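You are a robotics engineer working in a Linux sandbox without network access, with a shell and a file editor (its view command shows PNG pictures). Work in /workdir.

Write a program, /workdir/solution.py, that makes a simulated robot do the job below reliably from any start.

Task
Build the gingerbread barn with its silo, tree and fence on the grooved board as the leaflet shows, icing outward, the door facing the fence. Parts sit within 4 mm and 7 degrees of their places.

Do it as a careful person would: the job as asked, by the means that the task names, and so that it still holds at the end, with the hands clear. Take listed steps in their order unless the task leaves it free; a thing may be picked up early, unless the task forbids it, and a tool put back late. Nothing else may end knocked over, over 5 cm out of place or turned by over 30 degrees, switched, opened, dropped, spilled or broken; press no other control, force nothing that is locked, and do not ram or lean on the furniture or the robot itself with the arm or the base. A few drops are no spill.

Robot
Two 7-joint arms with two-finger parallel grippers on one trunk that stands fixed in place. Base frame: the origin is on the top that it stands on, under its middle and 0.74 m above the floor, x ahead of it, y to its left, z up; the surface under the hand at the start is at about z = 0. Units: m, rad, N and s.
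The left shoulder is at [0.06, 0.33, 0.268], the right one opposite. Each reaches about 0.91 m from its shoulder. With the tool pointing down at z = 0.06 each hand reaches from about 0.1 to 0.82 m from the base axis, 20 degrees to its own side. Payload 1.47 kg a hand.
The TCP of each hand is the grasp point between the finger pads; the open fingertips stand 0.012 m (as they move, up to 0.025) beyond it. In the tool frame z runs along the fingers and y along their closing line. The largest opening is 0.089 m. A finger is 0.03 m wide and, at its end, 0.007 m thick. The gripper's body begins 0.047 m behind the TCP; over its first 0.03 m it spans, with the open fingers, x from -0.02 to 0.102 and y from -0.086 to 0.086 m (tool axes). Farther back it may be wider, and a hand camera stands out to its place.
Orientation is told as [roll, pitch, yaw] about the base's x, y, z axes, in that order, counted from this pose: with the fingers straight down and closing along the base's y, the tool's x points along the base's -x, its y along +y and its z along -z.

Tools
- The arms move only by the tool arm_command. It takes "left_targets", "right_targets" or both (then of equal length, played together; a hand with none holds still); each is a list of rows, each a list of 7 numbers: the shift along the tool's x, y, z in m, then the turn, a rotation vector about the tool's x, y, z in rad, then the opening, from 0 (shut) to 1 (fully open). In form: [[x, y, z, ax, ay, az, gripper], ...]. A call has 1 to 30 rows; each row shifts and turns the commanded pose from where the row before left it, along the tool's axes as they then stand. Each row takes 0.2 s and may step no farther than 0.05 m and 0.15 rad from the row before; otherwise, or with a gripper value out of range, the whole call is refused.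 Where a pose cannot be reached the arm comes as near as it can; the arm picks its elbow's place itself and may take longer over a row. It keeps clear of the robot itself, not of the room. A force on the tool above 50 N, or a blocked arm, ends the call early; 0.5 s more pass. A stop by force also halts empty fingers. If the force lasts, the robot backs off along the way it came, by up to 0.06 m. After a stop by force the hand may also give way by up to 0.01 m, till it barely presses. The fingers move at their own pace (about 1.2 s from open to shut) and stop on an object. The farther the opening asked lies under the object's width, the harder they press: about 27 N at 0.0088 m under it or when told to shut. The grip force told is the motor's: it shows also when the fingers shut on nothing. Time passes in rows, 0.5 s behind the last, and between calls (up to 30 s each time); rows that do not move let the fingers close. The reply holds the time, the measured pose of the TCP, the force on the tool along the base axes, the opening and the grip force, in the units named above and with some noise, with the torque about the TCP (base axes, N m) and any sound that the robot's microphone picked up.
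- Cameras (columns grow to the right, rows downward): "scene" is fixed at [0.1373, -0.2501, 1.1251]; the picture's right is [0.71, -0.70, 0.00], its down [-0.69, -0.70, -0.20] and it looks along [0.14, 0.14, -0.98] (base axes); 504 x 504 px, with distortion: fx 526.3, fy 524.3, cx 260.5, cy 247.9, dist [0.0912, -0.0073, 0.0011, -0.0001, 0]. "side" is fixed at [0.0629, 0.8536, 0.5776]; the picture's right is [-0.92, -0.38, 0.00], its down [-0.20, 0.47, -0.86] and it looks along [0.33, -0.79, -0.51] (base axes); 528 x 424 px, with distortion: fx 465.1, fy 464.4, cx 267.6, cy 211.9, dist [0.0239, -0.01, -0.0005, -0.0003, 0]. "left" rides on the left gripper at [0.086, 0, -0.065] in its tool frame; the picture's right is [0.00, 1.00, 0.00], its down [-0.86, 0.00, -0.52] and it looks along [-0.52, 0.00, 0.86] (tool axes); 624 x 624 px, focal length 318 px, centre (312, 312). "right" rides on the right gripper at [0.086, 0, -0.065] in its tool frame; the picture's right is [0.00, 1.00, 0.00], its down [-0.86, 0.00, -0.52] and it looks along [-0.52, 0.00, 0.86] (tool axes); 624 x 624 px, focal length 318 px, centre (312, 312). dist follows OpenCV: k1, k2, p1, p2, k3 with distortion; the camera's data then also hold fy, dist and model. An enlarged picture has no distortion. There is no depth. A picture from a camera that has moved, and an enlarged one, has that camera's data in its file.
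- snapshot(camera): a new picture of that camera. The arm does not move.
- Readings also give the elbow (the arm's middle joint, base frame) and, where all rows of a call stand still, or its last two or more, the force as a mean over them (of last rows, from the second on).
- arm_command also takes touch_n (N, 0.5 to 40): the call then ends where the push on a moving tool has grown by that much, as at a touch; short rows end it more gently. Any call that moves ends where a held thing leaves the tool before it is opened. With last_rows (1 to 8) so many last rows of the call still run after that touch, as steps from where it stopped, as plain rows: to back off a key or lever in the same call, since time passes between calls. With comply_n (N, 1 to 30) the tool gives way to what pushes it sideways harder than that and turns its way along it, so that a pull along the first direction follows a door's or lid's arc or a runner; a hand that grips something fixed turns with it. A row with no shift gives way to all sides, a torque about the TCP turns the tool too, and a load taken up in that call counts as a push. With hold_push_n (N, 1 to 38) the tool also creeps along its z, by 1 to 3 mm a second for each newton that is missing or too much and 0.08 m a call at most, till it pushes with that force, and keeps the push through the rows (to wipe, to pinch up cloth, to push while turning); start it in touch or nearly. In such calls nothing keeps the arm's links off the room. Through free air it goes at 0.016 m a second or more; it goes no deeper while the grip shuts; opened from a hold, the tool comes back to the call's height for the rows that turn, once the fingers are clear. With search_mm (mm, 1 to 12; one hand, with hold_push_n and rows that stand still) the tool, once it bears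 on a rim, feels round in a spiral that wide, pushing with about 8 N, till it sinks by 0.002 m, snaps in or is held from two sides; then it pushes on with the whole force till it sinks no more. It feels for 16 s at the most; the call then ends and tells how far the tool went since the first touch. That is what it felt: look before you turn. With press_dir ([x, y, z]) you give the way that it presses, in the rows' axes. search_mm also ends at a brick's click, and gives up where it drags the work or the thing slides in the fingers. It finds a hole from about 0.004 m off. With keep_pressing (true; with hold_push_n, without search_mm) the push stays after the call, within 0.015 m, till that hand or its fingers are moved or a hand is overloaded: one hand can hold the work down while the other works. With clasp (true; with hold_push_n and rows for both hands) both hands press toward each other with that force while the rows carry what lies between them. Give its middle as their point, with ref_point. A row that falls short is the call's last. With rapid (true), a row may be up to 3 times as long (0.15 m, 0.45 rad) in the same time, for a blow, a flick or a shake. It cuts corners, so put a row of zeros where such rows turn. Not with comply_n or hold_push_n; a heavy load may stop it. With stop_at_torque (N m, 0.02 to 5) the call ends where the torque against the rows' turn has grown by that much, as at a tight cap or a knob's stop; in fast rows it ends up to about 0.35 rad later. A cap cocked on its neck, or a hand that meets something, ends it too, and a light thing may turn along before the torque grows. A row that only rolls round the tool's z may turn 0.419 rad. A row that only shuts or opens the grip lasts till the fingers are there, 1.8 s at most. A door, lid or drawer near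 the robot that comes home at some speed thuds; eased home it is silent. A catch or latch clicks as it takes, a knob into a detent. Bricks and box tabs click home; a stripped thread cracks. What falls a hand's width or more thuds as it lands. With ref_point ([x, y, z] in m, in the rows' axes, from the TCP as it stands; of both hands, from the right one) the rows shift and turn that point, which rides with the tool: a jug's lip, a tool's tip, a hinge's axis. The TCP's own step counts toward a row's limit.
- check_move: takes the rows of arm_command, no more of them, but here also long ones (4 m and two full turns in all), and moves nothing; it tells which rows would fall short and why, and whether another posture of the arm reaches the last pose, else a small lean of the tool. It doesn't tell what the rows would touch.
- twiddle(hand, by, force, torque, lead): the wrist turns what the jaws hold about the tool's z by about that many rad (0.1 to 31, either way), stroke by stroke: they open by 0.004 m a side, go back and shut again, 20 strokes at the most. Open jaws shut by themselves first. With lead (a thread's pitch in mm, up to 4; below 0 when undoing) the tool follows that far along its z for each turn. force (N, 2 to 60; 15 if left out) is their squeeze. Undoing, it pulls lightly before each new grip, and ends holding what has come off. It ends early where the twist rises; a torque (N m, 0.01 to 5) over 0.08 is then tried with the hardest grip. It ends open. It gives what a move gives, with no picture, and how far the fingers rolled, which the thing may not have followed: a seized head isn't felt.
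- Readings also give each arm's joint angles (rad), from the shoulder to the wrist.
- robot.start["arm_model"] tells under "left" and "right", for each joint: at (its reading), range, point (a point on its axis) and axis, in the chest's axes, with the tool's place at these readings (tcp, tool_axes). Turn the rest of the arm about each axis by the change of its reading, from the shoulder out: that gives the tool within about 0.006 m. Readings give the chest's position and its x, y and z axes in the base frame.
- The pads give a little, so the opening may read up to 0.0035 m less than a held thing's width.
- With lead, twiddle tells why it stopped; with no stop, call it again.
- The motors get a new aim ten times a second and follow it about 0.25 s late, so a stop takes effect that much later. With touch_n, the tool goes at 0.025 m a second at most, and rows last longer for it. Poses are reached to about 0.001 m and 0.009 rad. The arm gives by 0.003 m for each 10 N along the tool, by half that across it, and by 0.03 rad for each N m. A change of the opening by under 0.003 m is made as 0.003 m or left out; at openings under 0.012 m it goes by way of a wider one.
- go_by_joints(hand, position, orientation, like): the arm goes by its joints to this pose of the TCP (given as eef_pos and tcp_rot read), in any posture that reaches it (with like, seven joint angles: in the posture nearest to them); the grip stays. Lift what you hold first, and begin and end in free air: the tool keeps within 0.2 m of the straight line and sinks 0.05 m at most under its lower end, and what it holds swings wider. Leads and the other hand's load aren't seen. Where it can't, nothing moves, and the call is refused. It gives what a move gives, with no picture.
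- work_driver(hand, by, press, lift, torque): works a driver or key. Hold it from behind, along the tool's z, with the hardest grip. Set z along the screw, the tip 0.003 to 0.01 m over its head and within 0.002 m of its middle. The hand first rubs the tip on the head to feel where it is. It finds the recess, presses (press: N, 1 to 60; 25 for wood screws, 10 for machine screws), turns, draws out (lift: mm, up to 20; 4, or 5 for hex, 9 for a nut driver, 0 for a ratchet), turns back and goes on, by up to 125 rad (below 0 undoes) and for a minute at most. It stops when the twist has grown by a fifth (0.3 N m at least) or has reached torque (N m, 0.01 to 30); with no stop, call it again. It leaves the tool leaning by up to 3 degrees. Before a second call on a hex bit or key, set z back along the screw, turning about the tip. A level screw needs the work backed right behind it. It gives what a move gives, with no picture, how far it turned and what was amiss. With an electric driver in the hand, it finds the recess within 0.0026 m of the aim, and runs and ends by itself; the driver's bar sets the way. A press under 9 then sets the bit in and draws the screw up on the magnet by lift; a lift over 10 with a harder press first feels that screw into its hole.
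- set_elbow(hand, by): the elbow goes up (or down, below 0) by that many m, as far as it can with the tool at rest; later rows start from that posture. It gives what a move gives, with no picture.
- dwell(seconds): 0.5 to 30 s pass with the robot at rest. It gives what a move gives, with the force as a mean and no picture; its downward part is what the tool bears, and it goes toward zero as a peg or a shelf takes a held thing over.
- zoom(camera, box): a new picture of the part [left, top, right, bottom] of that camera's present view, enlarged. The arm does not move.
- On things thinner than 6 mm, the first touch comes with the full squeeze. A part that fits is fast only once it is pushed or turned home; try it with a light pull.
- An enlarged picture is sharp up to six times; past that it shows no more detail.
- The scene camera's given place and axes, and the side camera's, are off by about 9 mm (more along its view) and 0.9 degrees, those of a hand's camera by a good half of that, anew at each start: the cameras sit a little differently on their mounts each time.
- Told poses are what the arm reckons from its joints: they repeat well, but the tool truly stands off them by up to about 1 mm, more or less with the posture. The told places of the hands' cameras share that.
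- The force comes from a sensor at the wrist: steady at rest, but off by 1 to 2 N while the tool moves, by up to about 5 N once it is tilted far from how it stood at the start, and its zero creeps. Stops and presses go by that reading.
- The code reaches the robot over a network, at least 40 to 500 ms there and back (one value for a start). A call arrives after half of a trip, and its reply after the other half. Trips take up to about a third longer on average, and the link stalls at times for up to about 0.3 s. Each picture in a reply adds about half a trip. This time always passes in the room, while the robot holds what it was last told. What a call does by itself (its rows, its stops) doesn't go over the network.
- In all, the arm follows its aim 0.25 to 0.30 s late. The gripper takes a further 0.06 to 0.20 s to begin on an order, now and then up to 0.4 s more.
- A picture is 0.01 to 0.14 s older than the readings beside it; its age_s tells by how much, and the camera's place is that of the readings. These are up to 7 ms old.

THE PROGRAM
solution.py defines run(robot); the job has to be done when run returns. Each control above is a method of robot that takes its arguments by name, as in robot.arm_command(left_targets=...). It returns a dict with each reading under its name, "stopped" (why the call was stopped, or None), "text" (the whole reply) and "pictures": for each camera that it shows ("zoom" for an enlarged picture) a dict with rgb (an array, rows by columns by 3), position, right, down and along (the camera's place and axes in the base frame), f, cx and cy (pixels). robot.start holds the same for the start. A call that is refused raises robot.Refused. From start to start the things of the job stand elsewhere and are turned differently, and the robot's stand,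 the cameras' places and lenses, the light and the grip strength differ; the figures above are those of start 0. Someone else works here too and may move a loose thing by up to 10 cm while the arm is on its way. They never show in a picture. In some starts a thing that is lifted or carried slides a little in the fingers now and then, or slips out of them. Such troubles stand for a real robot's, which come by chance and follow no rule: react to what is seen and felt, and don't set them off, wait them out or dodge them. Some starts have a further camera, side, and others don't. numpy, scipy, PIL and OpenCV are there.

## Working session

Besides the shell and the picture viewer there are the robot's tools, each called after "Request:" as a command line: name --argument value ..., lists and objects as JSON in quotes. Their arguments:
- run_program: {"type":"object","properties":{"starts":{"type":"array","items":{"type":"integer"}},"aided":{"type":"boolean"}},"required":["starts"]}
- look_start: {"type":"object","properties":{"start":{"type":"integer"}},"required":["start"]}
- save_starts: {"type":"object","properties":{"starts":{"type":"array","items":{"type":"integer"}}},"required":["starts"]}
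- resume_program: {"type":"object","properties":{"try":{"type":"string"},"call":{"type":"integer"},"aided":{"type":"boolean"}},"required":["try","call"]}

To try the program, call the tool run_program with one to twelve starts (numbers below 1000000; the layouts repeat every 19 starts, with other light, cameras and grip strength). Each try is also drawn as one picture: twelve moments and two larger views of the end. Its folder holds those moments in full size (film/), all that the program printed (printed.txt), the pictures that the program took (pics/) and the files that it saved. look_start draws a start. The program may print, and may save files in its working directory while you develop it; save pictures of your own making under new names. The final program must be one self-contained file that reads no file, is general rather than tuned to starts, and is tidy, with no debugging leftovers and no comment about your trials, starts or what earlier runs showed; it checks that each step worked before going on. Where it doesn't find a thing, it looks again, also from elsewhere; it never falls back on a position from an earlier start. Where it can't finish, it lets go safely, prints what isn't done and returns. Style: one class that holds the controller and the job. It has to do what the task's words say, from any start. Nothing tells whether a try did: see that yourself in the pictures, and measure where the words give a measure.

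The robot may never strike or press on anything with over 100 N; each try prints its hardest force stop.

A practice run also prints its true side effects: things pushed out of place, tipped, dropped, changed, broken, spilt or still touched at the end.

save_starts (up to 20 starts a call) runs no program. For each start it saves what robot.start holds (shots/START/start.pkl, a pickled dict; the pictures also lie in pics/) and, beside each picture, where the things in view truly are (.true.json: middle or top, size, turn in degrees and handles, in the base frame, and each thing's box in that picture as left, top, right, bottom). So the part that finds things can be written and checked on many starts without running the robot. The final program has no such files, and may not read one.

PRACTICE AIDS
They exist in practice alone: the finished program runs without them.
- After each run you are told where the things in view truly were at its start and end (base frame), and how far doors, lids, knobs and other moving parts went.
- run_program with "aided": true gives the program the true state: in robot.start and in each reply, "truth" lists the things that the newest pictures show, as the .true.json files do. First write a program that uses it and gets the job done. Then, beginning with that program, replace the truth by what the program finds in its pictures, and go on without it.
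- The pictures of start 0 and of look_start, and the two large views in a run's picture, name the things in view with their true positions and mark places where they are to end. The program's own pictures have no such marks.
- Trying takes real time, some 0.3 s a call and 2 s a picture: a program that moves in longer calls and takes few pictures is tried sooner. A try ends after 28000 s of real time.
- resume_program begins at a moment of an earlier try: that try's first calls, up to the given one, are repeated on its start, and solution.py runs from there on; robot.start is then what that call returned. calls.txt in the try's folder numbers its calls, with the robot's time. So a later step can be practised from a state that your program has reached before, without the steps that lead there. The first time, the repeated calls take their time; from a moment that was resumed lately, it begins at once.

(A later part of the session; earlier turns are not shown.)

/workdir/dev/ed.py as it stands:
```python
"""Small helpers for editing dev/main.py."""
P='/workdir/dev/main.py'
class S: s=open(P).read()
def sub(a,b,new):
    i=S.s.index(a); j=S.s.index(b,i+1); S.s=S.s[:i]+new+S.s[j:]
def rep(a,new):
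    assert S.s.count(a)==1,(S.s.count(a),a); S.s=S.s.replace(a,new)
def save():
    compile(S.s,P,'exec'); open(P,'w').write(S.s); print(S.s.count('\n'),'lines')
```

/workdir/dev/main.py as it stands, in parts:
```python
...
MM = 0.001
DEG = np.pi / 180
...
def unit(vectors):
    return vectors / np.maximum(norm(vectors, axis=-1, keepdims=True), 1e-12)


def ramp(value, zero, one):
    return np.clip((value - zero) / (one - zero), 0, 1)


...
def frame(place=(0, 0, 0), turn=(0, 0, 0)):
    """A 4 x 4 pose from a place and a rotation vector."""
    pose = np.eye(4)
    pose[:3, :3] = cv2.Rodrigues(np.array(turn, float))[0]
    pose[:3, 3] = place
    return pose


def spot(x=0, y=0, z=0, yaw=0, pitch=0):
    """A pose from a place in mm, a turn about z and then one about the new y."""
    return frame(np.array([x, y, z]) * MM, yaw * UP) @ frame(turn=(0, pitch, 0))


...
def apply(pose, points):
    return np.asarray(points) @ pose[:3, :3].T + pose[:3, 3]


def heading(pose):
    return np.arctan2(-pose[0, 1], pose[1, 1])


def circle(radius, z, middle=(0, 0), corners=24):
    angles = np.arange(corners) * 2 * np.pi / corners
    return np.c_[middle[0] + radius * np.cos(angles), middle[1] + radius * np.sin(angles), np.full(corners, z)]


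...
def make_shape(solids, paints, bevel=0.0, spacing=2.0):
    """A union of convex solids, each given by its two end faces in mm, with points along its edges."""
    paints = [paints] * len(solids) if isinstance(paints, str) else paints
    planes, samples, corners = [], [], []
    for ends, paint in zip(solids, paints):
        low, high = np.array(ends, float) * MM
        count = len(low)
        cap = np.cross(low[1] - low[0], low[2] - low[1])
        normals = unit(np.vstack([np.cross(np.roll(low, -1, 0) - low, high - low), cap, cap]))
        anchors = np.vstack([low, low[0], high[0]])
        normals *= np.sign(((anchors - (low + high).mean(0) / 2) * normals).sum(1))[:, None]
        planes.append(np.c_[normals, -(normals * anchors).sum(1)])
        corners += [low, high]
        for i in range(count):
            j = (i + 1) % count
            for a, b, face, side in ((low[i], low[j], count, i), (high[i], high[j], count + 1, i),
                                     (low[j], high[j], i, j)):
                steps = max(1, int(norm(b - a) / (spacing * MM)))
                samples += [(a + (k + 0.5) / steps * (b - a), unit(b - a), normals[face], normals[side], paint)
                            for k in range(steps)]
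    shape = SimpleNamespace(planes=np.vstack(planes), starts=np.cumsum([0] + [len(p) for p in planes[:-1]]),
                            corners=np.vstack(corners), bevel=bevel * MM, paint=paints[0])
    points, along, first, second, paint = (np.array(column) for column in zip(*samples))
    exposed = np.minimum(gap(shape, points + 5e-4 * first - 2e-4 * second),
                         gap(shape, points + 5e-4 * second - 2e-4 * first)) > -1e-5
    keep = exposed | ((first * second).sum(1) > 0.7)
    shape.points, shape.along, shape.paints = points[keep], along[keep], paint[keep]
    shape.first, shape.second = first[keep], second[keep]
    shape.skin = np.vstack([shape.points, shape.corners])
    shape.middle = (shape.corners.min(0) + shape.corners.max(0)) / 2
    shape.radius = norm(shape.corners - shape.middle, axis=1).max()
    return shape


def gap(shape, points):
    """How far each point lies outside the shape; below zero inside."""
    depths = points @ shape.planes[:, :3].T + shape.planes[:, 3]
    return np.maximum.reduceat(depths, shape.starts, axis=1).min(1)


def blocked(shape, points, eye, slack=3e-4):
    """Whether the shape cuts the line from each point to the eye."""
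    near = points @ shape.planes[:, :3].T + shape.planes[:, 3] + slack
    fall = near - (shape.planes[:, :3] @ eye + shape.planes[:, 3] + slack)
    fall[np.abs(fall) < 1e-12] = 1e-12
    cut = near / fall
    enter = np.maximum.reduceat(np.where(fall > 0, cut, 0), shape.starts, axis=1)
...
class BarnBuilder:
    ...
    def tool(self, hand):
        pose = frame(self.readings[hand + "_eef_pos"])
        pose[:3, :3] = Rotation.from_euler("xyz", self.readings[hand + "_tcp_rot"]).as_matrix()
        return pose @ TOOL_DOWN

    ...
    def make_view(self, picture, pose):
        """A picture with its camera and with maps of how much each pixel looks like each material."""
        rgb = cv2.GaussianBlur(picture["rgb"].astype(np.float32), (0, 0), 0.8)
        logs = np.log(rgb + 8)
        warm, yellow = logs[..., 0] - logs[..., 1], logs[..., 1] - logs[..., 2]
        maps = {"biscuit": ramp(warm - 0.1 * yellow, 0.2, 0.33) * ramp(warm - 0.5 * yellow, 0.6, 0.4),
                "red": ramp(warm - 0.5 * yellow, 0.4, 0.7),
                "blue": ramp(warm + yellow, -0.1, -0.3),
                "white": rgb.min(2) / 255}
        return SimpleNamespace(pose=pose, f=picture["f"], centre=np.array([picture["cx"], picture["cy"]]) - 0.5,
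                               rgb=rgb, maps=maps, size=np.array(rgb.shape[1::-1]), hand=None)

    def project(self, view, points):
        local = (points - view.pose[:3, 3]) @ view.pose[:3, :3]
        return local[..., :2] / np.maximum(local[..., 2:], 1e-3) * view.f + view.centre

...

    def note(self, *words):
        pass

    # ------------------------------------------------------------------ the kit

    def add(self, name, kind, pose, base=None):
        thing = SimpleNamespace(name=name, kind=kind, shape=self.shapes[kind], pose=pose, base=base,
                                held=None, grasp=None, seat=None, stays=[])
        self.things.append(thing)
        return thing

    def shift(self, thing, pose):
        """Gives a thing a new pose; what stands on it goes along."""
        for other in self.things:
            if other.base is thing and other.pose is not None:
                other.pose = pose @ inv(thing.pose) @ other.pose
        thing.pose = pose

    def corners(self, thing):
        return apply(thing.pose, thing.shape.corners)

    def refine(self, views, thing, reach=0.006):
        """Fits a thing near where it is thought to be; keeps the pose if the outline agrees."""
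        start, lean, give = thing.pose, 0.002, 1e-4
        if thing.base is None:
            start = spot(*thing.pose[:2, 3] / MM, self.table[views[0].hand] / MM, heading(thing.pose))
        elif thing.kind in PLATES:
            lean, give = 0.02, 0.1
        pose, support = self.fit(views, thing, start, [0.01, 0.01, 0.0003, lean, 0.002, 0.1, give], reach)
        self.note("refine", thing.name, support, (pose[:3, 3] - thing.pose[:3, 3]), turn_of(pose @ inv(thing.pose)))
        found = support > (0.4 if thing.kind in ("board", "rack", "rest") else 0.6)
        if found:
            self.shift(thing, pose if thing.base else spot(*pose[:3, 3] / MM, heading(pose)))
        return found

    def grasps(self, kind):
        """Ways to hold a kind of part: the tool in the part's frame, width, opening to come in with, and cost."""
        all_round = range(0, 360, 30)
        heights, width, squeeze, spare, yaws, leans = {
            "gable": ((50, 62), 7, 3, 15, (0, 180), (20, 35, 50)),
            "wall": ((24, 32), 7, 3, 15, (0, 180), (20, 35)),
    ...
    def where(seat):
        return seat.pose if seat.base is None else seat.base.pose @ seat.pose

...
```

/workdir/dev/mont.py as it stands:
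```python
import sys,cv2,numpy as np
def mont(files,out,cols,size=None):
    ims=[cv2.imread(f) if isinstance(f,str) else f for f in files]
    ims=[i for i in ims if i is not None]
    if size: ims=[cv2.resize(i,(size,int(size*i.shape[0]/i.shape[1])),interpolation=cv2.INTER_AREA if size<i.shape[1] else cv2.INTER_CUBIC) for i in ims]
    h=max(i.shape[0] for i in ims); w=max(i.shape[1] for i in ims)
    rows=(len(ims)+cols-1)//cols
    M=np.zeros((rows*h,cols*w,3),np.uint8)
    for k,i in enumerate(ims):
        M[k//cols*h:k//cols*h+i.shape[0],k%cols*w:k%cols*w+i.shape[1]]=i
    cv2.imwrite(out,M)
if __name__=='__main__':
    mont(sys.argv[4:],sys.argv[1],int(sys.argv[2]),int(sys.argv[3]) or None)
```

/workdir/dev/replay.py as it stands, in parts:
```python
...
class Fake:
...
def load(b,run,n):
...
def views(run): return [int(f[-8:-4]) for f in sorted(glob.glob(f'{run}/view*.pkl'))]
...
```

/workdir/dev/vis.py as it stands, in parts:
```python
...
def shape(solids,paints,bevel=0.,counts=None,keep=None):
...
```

View /tmp/m.png

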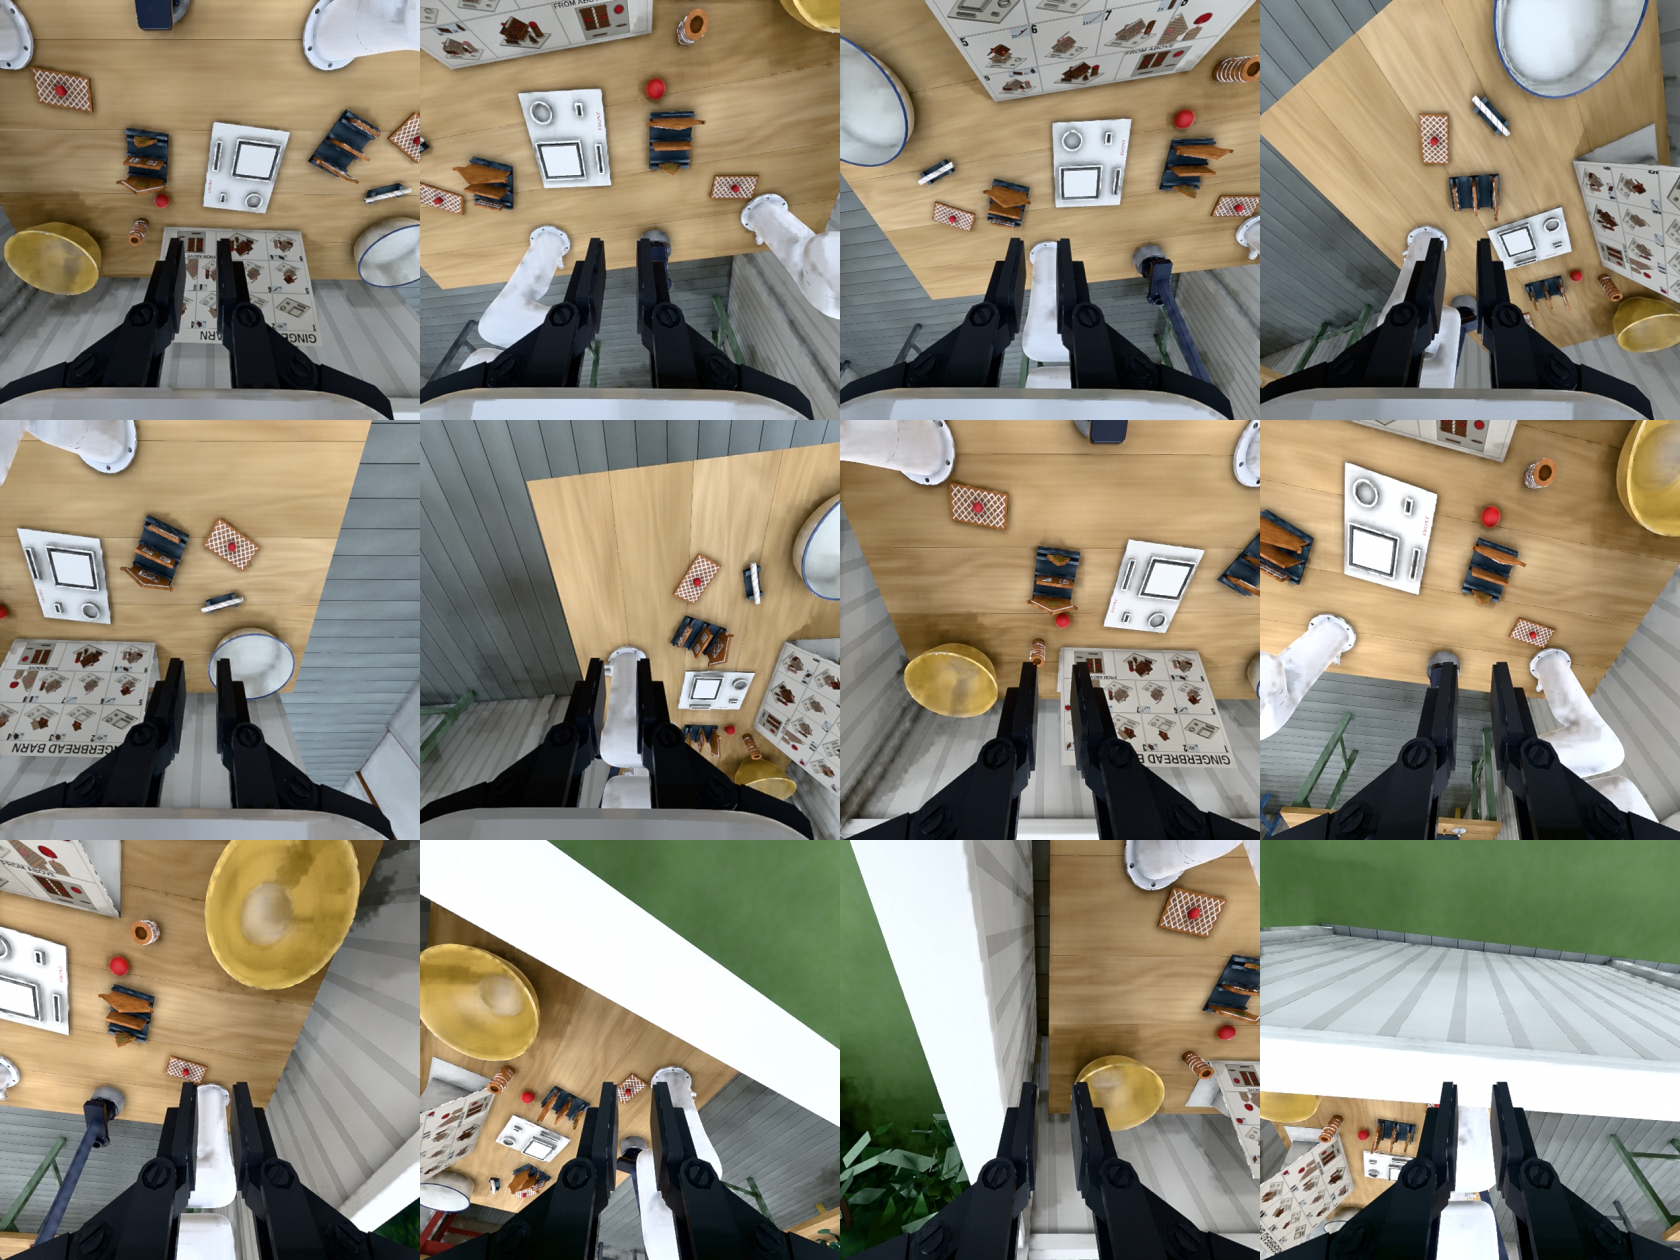

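```bash
cd /workdir/dev && python3 - <<'E'
from ed import *
rep('''    planes, samples, corners = [], [], []
''','''    planes, samples, corners, facets = [], [], [], []
''')
rep('''            j = (i + 1) % count
            for a, b, face, side in''','''            j = (i + 1) % count
            facets += [((low[i], low[j], high[j]), normals[i]), ((low[i], high[j], high[i]), normals[i]),
                       ((low[0], low[i], low[j]), normals[count]), ((high[0], high[i], high[j]), normals[count + 1])]
            for a, b, face, side in''')
rep('''    shape.radius = norm(shape.corners - shape.middle, axis=1).max()
    return shape
''','''    shape.radius = norm(shape.corners - shape.middle, axis=1).max()
    shape.solids = [np.vstack(ends) * MM for ends in solids]
    patches, normals = scatter(*map(np.array, zip(*facets)), 400)
    bare = gap(shape, patches + 0.001 * normals) > 0
    shape.patches, shape.normals = patches[bare], normals[bare]
    return shape


def scatter(triangles, normals, count):
    """Points spread evenly over triangles, with their normals."""
    areas = np.cumsum(norm(np.cross(*np.diff(triangles, axis=1).transpose(1, 0, 2)), axis=1))
    index = np.arange(count) + 0.5
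    chosen = np.searchsorted(areas, index / count * areas[-1])
    a, b = np.sqrt(index * 0.7548777 % 1), index * 0.5698403 % 1
    return np.einsum("ij,ijk->ik", np.c_[1 - a, a * (1 - b), a * b], triangles[chosen]), normals[chosen]
''')
rep('''                "white": rgb.min(2) / 255}
        return SimpleNamespace(pose=pose, f=picture["f"], centre=np.array([picture["cx"], picture["cy"]]) - 0.5,
                               rgb=rgb, maps=maps, size=np.array(rgb.shape[1::-1]), hand=None)
''','''                "white": rgb.min(2) / 255}
        return SimpleNamespace(pose=pose, f=picture["f"], centre=np.array([picture["cx"], picture["cy"]]) - 0.5,
                               rgb=rgb, warm=warm, yellow=yellow, maps=maps, size=np.array(rgb.shape[1::-1]), hand=None)
''')
save()
E
cat > surv.py <<'E'
import sys; sys.path.insert(0,'/workdir/dev')
from replay import *
import time
KINDS = {"grooved cake board": "board", "door gable": "gable", "window gable": "gable", "gingerbread wall": "wall", "gingerbread roof": "roof",
         "peppermint stick": "stick", "gingerbread silo": "silo", "candy dome": "dome", "gingerbread tree": "tree", "gingerbread fence": "fence", "biscuit rest": "rack", "candy rest": "rest"}
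RUNS=['030_start0','029_start1','026_start2','030_start3','029_start4']+[f'030_start{i}' for i in range(5,13)]
def lookouts(run,cls=BarnBuilder):
    n=int(run.split('start')[1]); b=cls(Fake(n%19)); run='/workdir/runs/'+run; vs=[]; truth={}
    for k in views(run):
        v=load(b,run,k); vs.append(v)
        for t in v.d['truth']: truth[(t['name'],tuple(t['centre']))]=t
        if v.hand is None: break
    b.things=[]; b.board=None
    return b,vs,list(truth.values())
E
cd ..; python3 - <<'E'
import sys; sys.path.insert(0,'dev')
from surv import *
import matplotlib; 
E
python3 - <<'E'
import sys; sys.path.insert(0,'/workdir/dev')
from surv import *
# chroma statistics of table, bowl, pan, leaflet, board in the lookouts
for run in RUNS:
    b,vs,truth=lookouts(run)
    def st(P):
        o=[]
        for v in vs[:9]:
            px=b.project(v,P).round().astype(int); ok=((px>2)&(px<v.size-3)).all(1)&(px[:,1]<330)
            o+=[(v.warm[y,x],v.yellow[y,x],v.rgb[y,x].min()) for x,y in px[ok]]
        o=np.array(o); return np.round(np.percentile(o,[15,50,85],axis=0).T,2).tolist() if len(o) else None
    g=np.array([(x,y,0) for x in np.arange(0,.5,.01) for y in np.arange(-.4,.6,.01)])
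    T={t['name']:t for t in truth}
    g=g[[all(norm(p[:2]-t['centre'][:2])>0.14 for t in truth) for p in g]]
    ring=lambda t,r,z: circle(r,z,t['centre'][:2],40)
    print(run,'wood',st(g),'\n   bowl',st(ring(T['mixing bowl'],0.09,0.06)),'board',st(ring(T['grooved cake board'],0.08,0.008)))
E
```

```text
972 linesTraceback (most recent call last):
  File "<stdin>", line 3, in <module>
ModuleNotFoundError: No module named 'matplotlib'
Traceback (most recent call last):
  File "<stdin>", line 16, in <module>
KeyError: 'mixing bowl'
```

```bash
cd /workdir; python3 - <<'E'
import sys; sys.path.insert(0,'/workdir/dev')
from surv import *
for run in RUNS:
    b,vs,truth=lookouts(run)
    def st(P):
        o=[]
        for v in vs[:9]:
            px=b.project(v,P).round().astype(int); ok=((px>2)&(px<v.size-3)).all(1)&(px[:,1]<330)
            o+=[(v.warm[y,x],v.yellow[y,x],v.rgb[y,x].min()) for x,y in px[ok]]
        o=np.array(o,float); return np.round(np.percentile(o,[15,50,85],axis=0).T,2).tolist() if len(o) else None
    g=np.array([(x,y,0) for x in np.arange(0,.5,.01) for y in np.arange(-.4,.6,.01)])
    T={t['name']:t for t in truth}
    g=g[[all(norm(p[:2]-t['centre'][:2])>0.14 for t in truth) for p in g]]
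    ring=lambda t,r,z: circle(r,z,t['centre'][:2],40)
    print(run,len(vs),len(truth),'wood',st(g))
    if 'mixing bowl' in T: print('   bowl',st(ring(T['mixing bowl'],0.09,0.06)),'board',st(ring(T['grooved cake board'],0.08,0.008)))
    else: print(list(T))
E
```

```text
030_start0 13 13 wood [[0.14, 0.17, 0.2], [0.26, 0.32, 0.35], [87.12, 101.92, 121.87]]
['grooved cake board', 'door gable', 'window gable', 'gingerbread wall', 'gingerbread roof', 'peppermint stick', 'gingerbread silo', 'candy dome', 'gingerbread tree', 'gingerbread fence', 'gingerbread leaflet']
029_start1 13 14 wood [[0.01, 0.17, 0.2], [0.0, 0.31, 0.36], [87.95, 119.67, 181.65]]
   bowl [[0.19, 0.2, 0.21], [0.71, 0.84, 0.9], [56.46, 67.17, 88.43]] board [[-0.01, -0.0, 0.0], [-0.01, -0.0, 0.01], [141.26, 210.19, 253.83]]
026_start2 13 14 wood [[-0.09, 0.11, 0.18], [-0.0, 0.26, 0.35], [84.79, 112.99, 134.37]]
['grooved cake board', 'door gable', 'window gable', 'gingerbread wall', 'gingerbread roof', 'peppermint stick', 'gingerbread silo', 'candy dome', 'gingerbread tree', 'gingerbread fence', 'enamel dough pan', 'gingerbread leaflet']
030_start3 13 14 wood [[0.12, 0.16, 0.19], [0.25, 0.3, 0.36], [78.65, 101.76, 137.55]]
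   bowl [[0.19, 0.2, 0.21], [0.73, 0.81, 0.89], [42.12, 49.57, 66.64]] board [[-0.05, -0.03, -0.01], [-0.04, -0.02, -0.01], [128.32, 195.73, 225.73]]
029_start4 13 14 wood [[0.15, 0.18, 0.2], [0.21, 0.3, 0.33], [90.42, 110.76, 136.21]]
   bowl [[0.2, 0.22, 0.23], [0.71, 0.8, 0.88], [47.42, 53.44, 63.88]] board [[-0.01, -0.01, 0.0], [-0.04, -0.03, -0.02], [139.28, 200.04, 232.26]]
030_start5 13 12 wood [[0.15, 0.17, 0.19], [0.29, 0.33, 0.38], [75.16, 97.64, 119.02]]
['grooved cake board', 'door gable', 'window gable', 'gingerbread wall', 'gingerbread roof', 'peppermint stick', 'gingerbread silo', 'candy dome', 'gingerbread tree', 'gingerbread fence']
030_start6 13 14 wood [[0.18, 0.2, 0.22], [0.3, 0.34, 0.38], [88.73, 106.63, 127.24]]
   bowl [[0.23, 0.24, 0.25], [0.81, 0.87, 0.96], [36.21, 44.73, 53.31]] board [[0.01, 0.03, 0.03], [0.01, 0.03, 0.04], [132.36, 194.73, 220.63]]
030_start7 13 12 wood [[0.16, 0.18, 0.2], [0.27, 0.31, 0.33], [97.45, 115.66, 130.61]]
['grooved cake board', 'door gable', 'window gable', 'gingerbread wall', 'gingerbread roof', 'peppermint stick', 'gingerbread silo', 'candy dome', 'gingerbread tree', 'gingerbread fence']
030_start8 13 14 wood [[0.13, 0.15, 0.18], [0.26, 0.29, 0.32], [94.22, 117.54, 136.62]]
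   bowl [[0.18, 0.19, 0.22], [0.69, 0.78, 0.84], [51.06, 58.17, 72.79]] board [[-0.05, -0.04, -0.01], [-0.04, -0.03, -0.01], [120.59, 193.07, 235.68]]
030_start9 13 14 wood [[0.07, 0.2, 0.23], [0.13, 0.35, 0.42], [70.51, 100.23, 125.63]]
   bowl [[0.17, 0.18, 0.2], [0.72, 0.83, 0.89], [39.8, 47.2, 61.82]] board [[-0.04, 0.02, 0.03], [-0.01, 0.03, 0.04], [112.67, 185.71, 216.49]]
030_start10 13 12 wood [[0.09, 0.2, 0.22], [0.08, 0.33, 0.37], [90.72, 108.25, 133.2]]
['grooved cake board', 'door gable', 'window gable', 'gingerbread wall', 'gingerbread roof', 'peppermint stick', 'gingerbread silo', 'candy dome', 'gingerbread tree', 'gingerbread fence']
030_start11 13 14 wood [[0.03, 0.18, 0.2], [0.05, 0.33, 0.41], [61.61, 82.17, 113.57]]
   bowl [[0.19, 0.2, 0.24], [0.8, 0.93, 1.04], [25.54, 36.01, 49.18]] board [[-0.03, -0.02, -0.01], [-0.03, -0.02, 0.0], [110.5, 164.18, 198.72]]
030_start12 13 14 wood [[-0.01, 0.14, 0.16], [-0.01, 0.26, 0.29], [104.68, 128.12, 180.71]]
   bowl [[0.11, 0.13, 0.13], [0.57, 0.72, 0.79], [63.6, 74.42, 101.27]] board [[-0.06, -0.03, -0.01], [-0.05, -0.04, -0.0], [132.75, 209.73, 244.03]]
```

```bash
cd /workdir/dev && python3 - <<'E'
from ed import *
rep('''    def note(self, *words):
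        pass
''','''    def note(self, *words):
        pass

    # ------------------------------------------------------------------ finding

    def silhouettes(self, view, placed):
        """A mask of the pixels that the shapes cover; placed lists shapes with their poses."""
        mask = np.zeros(view.warm.shape, np.uint8)
        for shape, pose in placed:
            for solid in shape.solids:
                points = apply(pose, solid)
                if ((points - view.pose[:3, 3]) @ view.pose[:3, 2]).min() > 0.005:
                    cv2.fillConvexPoly(mask, cv2.convexHull(self.project(view, points).round().astype(np.int32)), 1)
        return mask

    def pixel_values(self, view, image, points):
        """The image's value where each point shows; zero outside the picture."""
        pixels = np.clip(np.round(self.project(view, points)), -1, view.size).astype(int)
        return np.pad(image, (0, 1))[pixels[..., 1], pixels[..., 0]]

    def evidence(self, view, thing):
        """From -1 to 1 for each pixel: whether it shows the thing's material, where nothing else explains that."""
        paint = thing.shape.paint
        likeness = np.maximum(view.maps[paint], view.maps["red"] * (paint == "biscuit"))
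        if paint == "white":
            likeness = ramp(likeness, 0.25, 0.4) * ramp(np.abs(view.warm) + np.abs(view.yellow), 0.35, 0.2)
        width = 1 + 2 * int(np.ceil(0.003 * view.f / view.pose[2, 3]))
        likeness = cv2.morphologyEx(likeness.astype(np.float32), cv2.MORPH_CLOSE, np.ones((width, width)))
        others = [(t.shape, t.pose) for t in self.things
                  if t is not thing and t.pose is not None and (t.shape.paint == paint or t.base is thing)]
        known = self.silhouettes(view, others + ([(view.fingers, view.tool)] if view.hand else []))
        return np.where(cv2.dilate(known, np.ones((width, width))), 0, 2 * likeness - 1)

    def gather(self, views, maps, shape, poses):
        """How much evidence the shape's silhouette covers at each pose, and how much it would if all agreed."""
        axes = poses[:, :3, :3].transpose(0, 2, 1)
        points, normals = shape.patches @ axes + poses[:, None, :3, 3], shape.normals @ axes
        gathered, possible = 0, 1e-6
        for view, evidence in zip(views, maps):
            facing = np.maximum(normals @ unit(view.pose[:3, 3] - points.mean(1))[..., None], 0)[..., 0]
            values = self.pixel_values(view, evidence, points)
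            possible += (facing * np.abs(values)).mean(1)
            gathered += np.maximum((facing * values).mean(1), -0.2 * facing.mean(1))
        return gathered, possible

    def hunt(self, views, thing, places, attitudes, sway):
        """The likeliest poses of a thing with its middle near one of the places, the best first."""
        shape, maps = thing.shape, [self.evidence(view, thing) for view in views]
        hits = sum(np.maximum(self.pixel_values(view, image, places), -0.3) for view, image in zip(views, maps))
        places = places[hits >= min(0.4 * hits.max(), hits.max())]
        places = places[::1 + len(places) * len(attitudes) // 3000]
        poses = np.array([frame(place) @ attitude @ frame(-shape.middle) for place in places for attitude in attitudes])
        poses = list(poses[np.argsort(-self.gather(views, maps, shape, poses)[0])])
        seeds = []
        while poses and len(seeds) < 8:
            seeds.append(poses[0])
            poses = [pose for pose in poses if norm(pose[:3] - seeds[-1][:3], axis=0) @ (1, 1, 1, 25) > 1]
        seeds, random = np.array(seeds), np.random.default_rng(0)
        for scale in np.geomspace(1, 0.08, 16):
            steps = random.normal(size=(len(seeds), 24, 6)) * sway * scale
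            steps[:, 0] = 0
            tries = np.array([[frame(middle + step[:3], step[3:]) @ frame(-middle) @ seed for step in row]
                              for seed, middle, row in zip(seeds, seeds[:, :3] @ np.append(shape.middle, 1), steps)])
            scores = self.gather(views, maps, shape, tries.reshape(-1, 4, 4))[0].reshape(len(seeds), -1)
            seeds = tries[np.arange(len(seeds)), scores.argmax(1)]
        gathered, possible = self.gather(views, maps, shape, seeds)
        return [(seeds[i], gathered[i], gathered[i] / possible[i]) for i in np.argsort(-gathered)]
''')
save()
E
cd ..; cat > /tmp/t.py <<'E'
import sys; sys.path.insert(0,'/workdir/dev')
from surv import *
def mounts(run):
    run='/workdir/runs/'+run; return pickle.load(open(f'{run}/view{views(run)[-1]:04d}.pkl','rb'))['mount']
for run in RUNS[:int(sys.argv[1])]:
    b,vs,truth=lookouts(run); M=mounts(run); print(run)
    for kind in ('board','rack','rack','rest','roof','roof','dome','silo'):
        t0=time.time()
        th=b.add(kind,kind,None); sh=th.shape
        g=np.array([(x,y,sh.middle[2]) for x in np.arange(-.1,.65,.01) for y in np.arange(-.75,.75,.01)])
        att=[spot(yaw=a*DEG) for a in range(0,180,30 if kind not in('dome','silo') else 180)]
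        r=b.hunt(vs,th,g,att,[.008,.008,0,0,0,.25]); th.pose=r[0][0]
        name={'rack':'wall','rest':'stick'}.get(kind,kind)
        c=[t for t in truth if KINDS.get(t['name'])==name]; t=min(c,key=lambda t:norm(t['centre'][:2]-th.pose[:2,3]))
        dy=(t['yaw']+90*(kind=='rest')-heading(th.pose)/DEG+90)%180-90
        other=[x for x in r if norm(x[0][:2,3]-th.pose[:2,3])>0.04]
        print(f"  {kind:6s} err {(th.pose[:2,3]-t['centre'][:2])*1000} yaw {dy:.0f} g {r[0][1]:.2f} p {r[0][2]:.2f} next {other and (round(other[0][1],2),round(other[0][2],2))} {time.time()-t0:.1f}s".replace('np.float64',''))
        if kind=='board':
            for v in vs:
                if v.hand: v.pose=v.tool@M[v.hand]
E
python3 /tmp/t.py 5
```

```text
1037 lines
030_start0
  board  err [ 2.97 -3.53] yaw 0 g 3.50 p 0.90 next ((2.33), (0.7)) 1.8s
  rack   err [-16.47   1.7 ] yaw -2 g -0.15 p -0.05 next ((-0.18), (-0.06)) 1.0s
  rack   err [-17.81  -2.83] yaw -2 g -0.19 p -0.06 next ((-0.58), (-0.23)) 1.0s
  rest   err [  -6.2  -135.64] yaw 70 g 0.00 p 0.00 next ((-0.47), (-0.21)) 0.9s
  roof   err [ 0.52 -0.8 ] yaw 2 g 0.56 p 0.25 next ((0.22), (0.1)) 1.1s
  roof   err [ 0.78 -0.25] yaw -2 g 0.23 p 0.10 next ((-0.19), (-0.05)) 1.0s
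  dome   err [ 0.24 -0.23] yaw 14 g 2.93 p 0.79 next ((-0.56), (-0.21)) 0.2s
  silo   err [ 1.82 -1.66] yaw -60 g 1.72 p 0.76 next ((0.42), (0.17)) 1.0s
029_start1
  board  err [-2.29  2.55] yaw 1 g 2.88 p 0.89 next ((2.54), (0.77)) 1.7s
  rack   err [-2.14 -2.52] yaw -0 g -0.12 p -0.03 next ((-0.21), (-0.07)) 1.0s
  rack   err [-17.11   0.82] yaw -1 g -0.19 p -0.07 next [] 1.0s
  rest   err [-0.28 61.61] yaw -80 g -0.46 p -0.20 next ((-0.47), (-0.2)) 0.9s
  roof   err [-1.86  0.23] yaw 0 g -0.03 p -0.01 next ((-0.13), (-0.07)) 1.1s
  roof   err [-1.37  0.98] yaw -1 g -0.13 p -0.07 next ((-0.27), (-0.07)) 1.1s
  dome   err [-0.65 -0.  ] yaw -12 g 2.21 p 0.70 next ((-0.46), (-0.22)) 0.2s
  silo   err [ 0.55 -0.74] yaw -83 g 1.43 p 0.69 next ((0.35), (0.15)) 1.0s
026_start2
  board  err [-1.48 -2.12] yaw 0 g 3.10 p 0.92 next ((2.98), (0.79)) 1.7s
  rack   err [-19.39 -23.23] yaw -63 g -0.11 p -0.04 next ((-0.2), (-0.08)) 1.1s
  rack   err [-20.8   -4.74] yaw -0 g -0.35 p -0.11 next ((-0.52), (-0.18)) 1.0s
  rest   err [-341.39  -56.23] yaw -7 g 0.16 p 0.17 next ((0.04), (0.54)) 0.9s
  roof   err [230.64 -33.57] yaw -42 g 0.03 p 0.01 next ((-0.26), (-0.06)) 0.9s
  roof   err [-117.09 -149.86] yaw 87 g -0.27 p -0.06 next ((-0.46), (-0.2)) 1.0s
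  dome   err [-2.68  0.27] yaw 45 g 1.15 p 0.54 next ((-0.76), (-0.2)) 0.2s
  silo   err [ 264.11 -410.16] yaw -80 g 0.06 p 0.04 next ((-0.05), (-0.06)) 1.0s
030_start3
  board  err [ 1.3  -4.06] yaw -3 g 3.25 p 0.86 next ((2.56), (0.75)) 1.6s
  rack   err [-21.03   3.8 ] yaw 2 g 0.05 p 0.02 next ((-0.06), (-0.02)) 1.0s
  rack   err [-18.87  -5.3 ] yaw -1 g -0.06 p -0.02 next ((-0.43), (-0.15)) 1.0s
  rest   err [-0.24 -1.04] yaw 90 g -0.35 p -0.13 next ((-0.53), (-0.21)) 0.9s
  roof   err [  71.69 -137.95] yaw -64 g 0.22 p 0.07 next ((-0.21), (-0.08)) 1.0s
  roof   err [-2.41 -0.22] yaw -1 g -0.21 p -0.08 next ((-0.26), (-0.07)) 0.9s
  dome   err [-1.21  0.05] yaw 3 g 3.32 p 0.84 next ((-0.43), (-0.19)) 0.2s
  silo   err [-0.57 -1.11] yaw 27 g 0.84 p 0.53 next ((0.22), (0.09)) 0.9s
029_start4
  board  err [ 0.4  -5.05] yaw 1 g 3.44 p 0.95 next [] 1.6s
  rack   err [-19.43  -2.54] yaw 0 g -0.14 p -0.05 next ((-0.37), (-0.2)) 1.0s
  rack   err [ 16.76 281.52] yaw -7 g -0.36 p -0.20 next ((-0.37), (-0.2)) 0.9s
  rest   err [-175.94 -620.65] yaw -28 g 0.71 p 0.26 next [] 1.0s
  roof   err [-129.97  224.19] yaw -26 g 0.05 p 0.01 next [] 1.1s
  roof   err [  3.55 -12.23] yaw 1 g -0.33 p -0.16 next ((-0.42), (-0.14)) 1.0s
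  dome   err [-0.79 -1.08] yaw -42 g 2.42 p 0.79 next ((-0.39), (-0.2)) 0.2s
  silo   err [-0.14 -3.5 ] yaw 86 g 1.35 p 0.57 next ((0.32), (0.41)) 1.0s
```

```bash
cd /workdir; cat > /tmp/t2.py <<'E'
import sys; sys.path.insert(0,'/workdir/dev')
from surv import *
from mont import mont
ims=[]
for run,k in (('029_start4',2),('030_start3',7)):
    b,vs,truth=lookouts(run); v=vs[k]
    c=lambda a: a[:360]
    ims.append(c(v.raw[:,:,::-1]))
    for kind in ('roof','rack'):
        e=b.evidence(v,b.add(kind,kind,None)); ims.append(c(np.repeat(((e+1)*127).astype(np.uint8)[...,None],3,2)))
cv2.imwrite('/tmp/m.png',np.vstack([np.hstack(ims[:3]),np.hstack(ims[3:])]))
for run in RUNS:
    b,vs,truth=lookouts(run); out=[]
    for name,z,r in (('gingerbread roof',0.007,0.024),('gingerbread wall',0.01,0.04)):
        o=[]
        for t in truth:
            if t['name']==name:
                P=circle(r,z,t['centre'][:2],60)
                for v in vs[:9]:
                    px=b.project(v,P).round().astype(int); ok=((px>2)&(px<v.size-3)).all(1)&(px[:,1]<330)
                    o+=[(v.warm[y,x],v.yellow[y,x],v.rgb[y,x].min()) for x,y in px[ok]]
        o=np.array(o,float)
        if 'wall' in name: o=o[o[:,0]<0.05]
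        out.append(np.round(np.percentile(o,[15,50,85],axis=0).T,2).tolist())
    print(run,out)
E
python3 /tmp/t2.py
```

```text
030_start0 [[[0.11, 0.2, 0.4], [0.05, 0.12, 0.37], [47.83, 96.73, 143.03]], [[-0.45, -0.34, -0.21], [-0.24, -0.18, -0.13], [9.64, 19.14, 33.21]]]
029_start1 [[[0.1, 0.15, 0.28], [0.05, 0.09, 0.21], [87.84, 133.6, 173.39]], [[-0.43, -0.31, -0.17], [-0.23, -0.19, -0.13], [12.95, 26.96, 46.18]]]
026_start2 [[[0.08, 0.15, 0.25], [0.06, 0.1, 0.21], [77.54, 121.4, 152.19]], [[-0.43, -0.32, -0.19], [-0.19, -0.15, -0.11], [12.25, 22.17, 35.48]]]
030_start3 [[[0.07, 0.16, 0.3], [0.03, 0.09, 0.27], [68.2, 117.91, 167.49]], [[-0.44, -0.34, -0.19], [-0.26, -0.22, -0.16], [14.65, 24.7, 37.82]]]
029_start4 [[[0.1, 0.15, 0.24], [0.01, 0.04, 0.1], [99.89, 134.53, 168.51]], [[-0.45, -0.33, -0.19], [-0.28, -0.23, -0.18], [12.61, 24.56, 40.24]]]
030_start5 [[[0.09, 0.16, 0.3], [0.05, 0.09, 0.23], [65.54, 107.06, 141.58]], [[-0.51, -0.38, -0.24], [-0.23, -0.18, -0.12], [7.21, 15.3, 28.28]]]
030_start6 [[[0.12, 0.18, 0.28], [0.07, 0.1, 0.18], [83.32, 120.79, 148.92]], [[-0.35, -0.23, -0.14], [-0.17, -0.12, -0.09], [14.08, 26.05, 38.9]]]
030_start7 [[[0.11, 0.16, 0.29], [0.04, 0.08, 0.17], [81.25, 130.76, 166.52]], [[-0.49, -0.36, -0.18], [-0.24, -0.2, -0.14], [9.15, 18.16, 35.63]]]
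030_start8 [[[0.07, 0.12, 0.22], [0.02, 0.06, 0.14], [96.69, 139.2, 174.1]], [[-0.49, -0.36, -0.24], [-0.27, -0.23, -0.18], [12.65, 24.79, 38.73]]]
030_start9 [[[0.11, 0.17, 0.27], [0.07, 0.12, 0.22], [80.37, 124.01, 157.35]], [[-0.44, -0.33, -0.21], [-0.19, -0.13, -0.08], [8.48, 19.38, 32.5]]]
030_start10 [[[0.11, 0.17, 0.27], [0.06, 0.1, 0.19], [84.49, 122.36, 161.39]], [[-0.49, -0.38, -0.25], [-0.2, -0.14, -0.08], [7.95, 17.86, 32.33]]]
030_start11 [[[0.09, 0.15, 0.28], [0.04, 0.08, 0.22], [64.76, 101.61, 131.43]], [[-0.52, -0.4, -0.26], [-0.27, -0.22, -0.16], [6.92, 14.96, 26.64]]]
030_start12 [[[0.05, 0.11, 0.23], [0.0, 0.04, 0.16], [94.47, 150.97, 194.32]], [[-0.49, -0.38, -0.24], [-0.29, -0.25, -0.2], [14.21, 24.92, 39.95]]]
```

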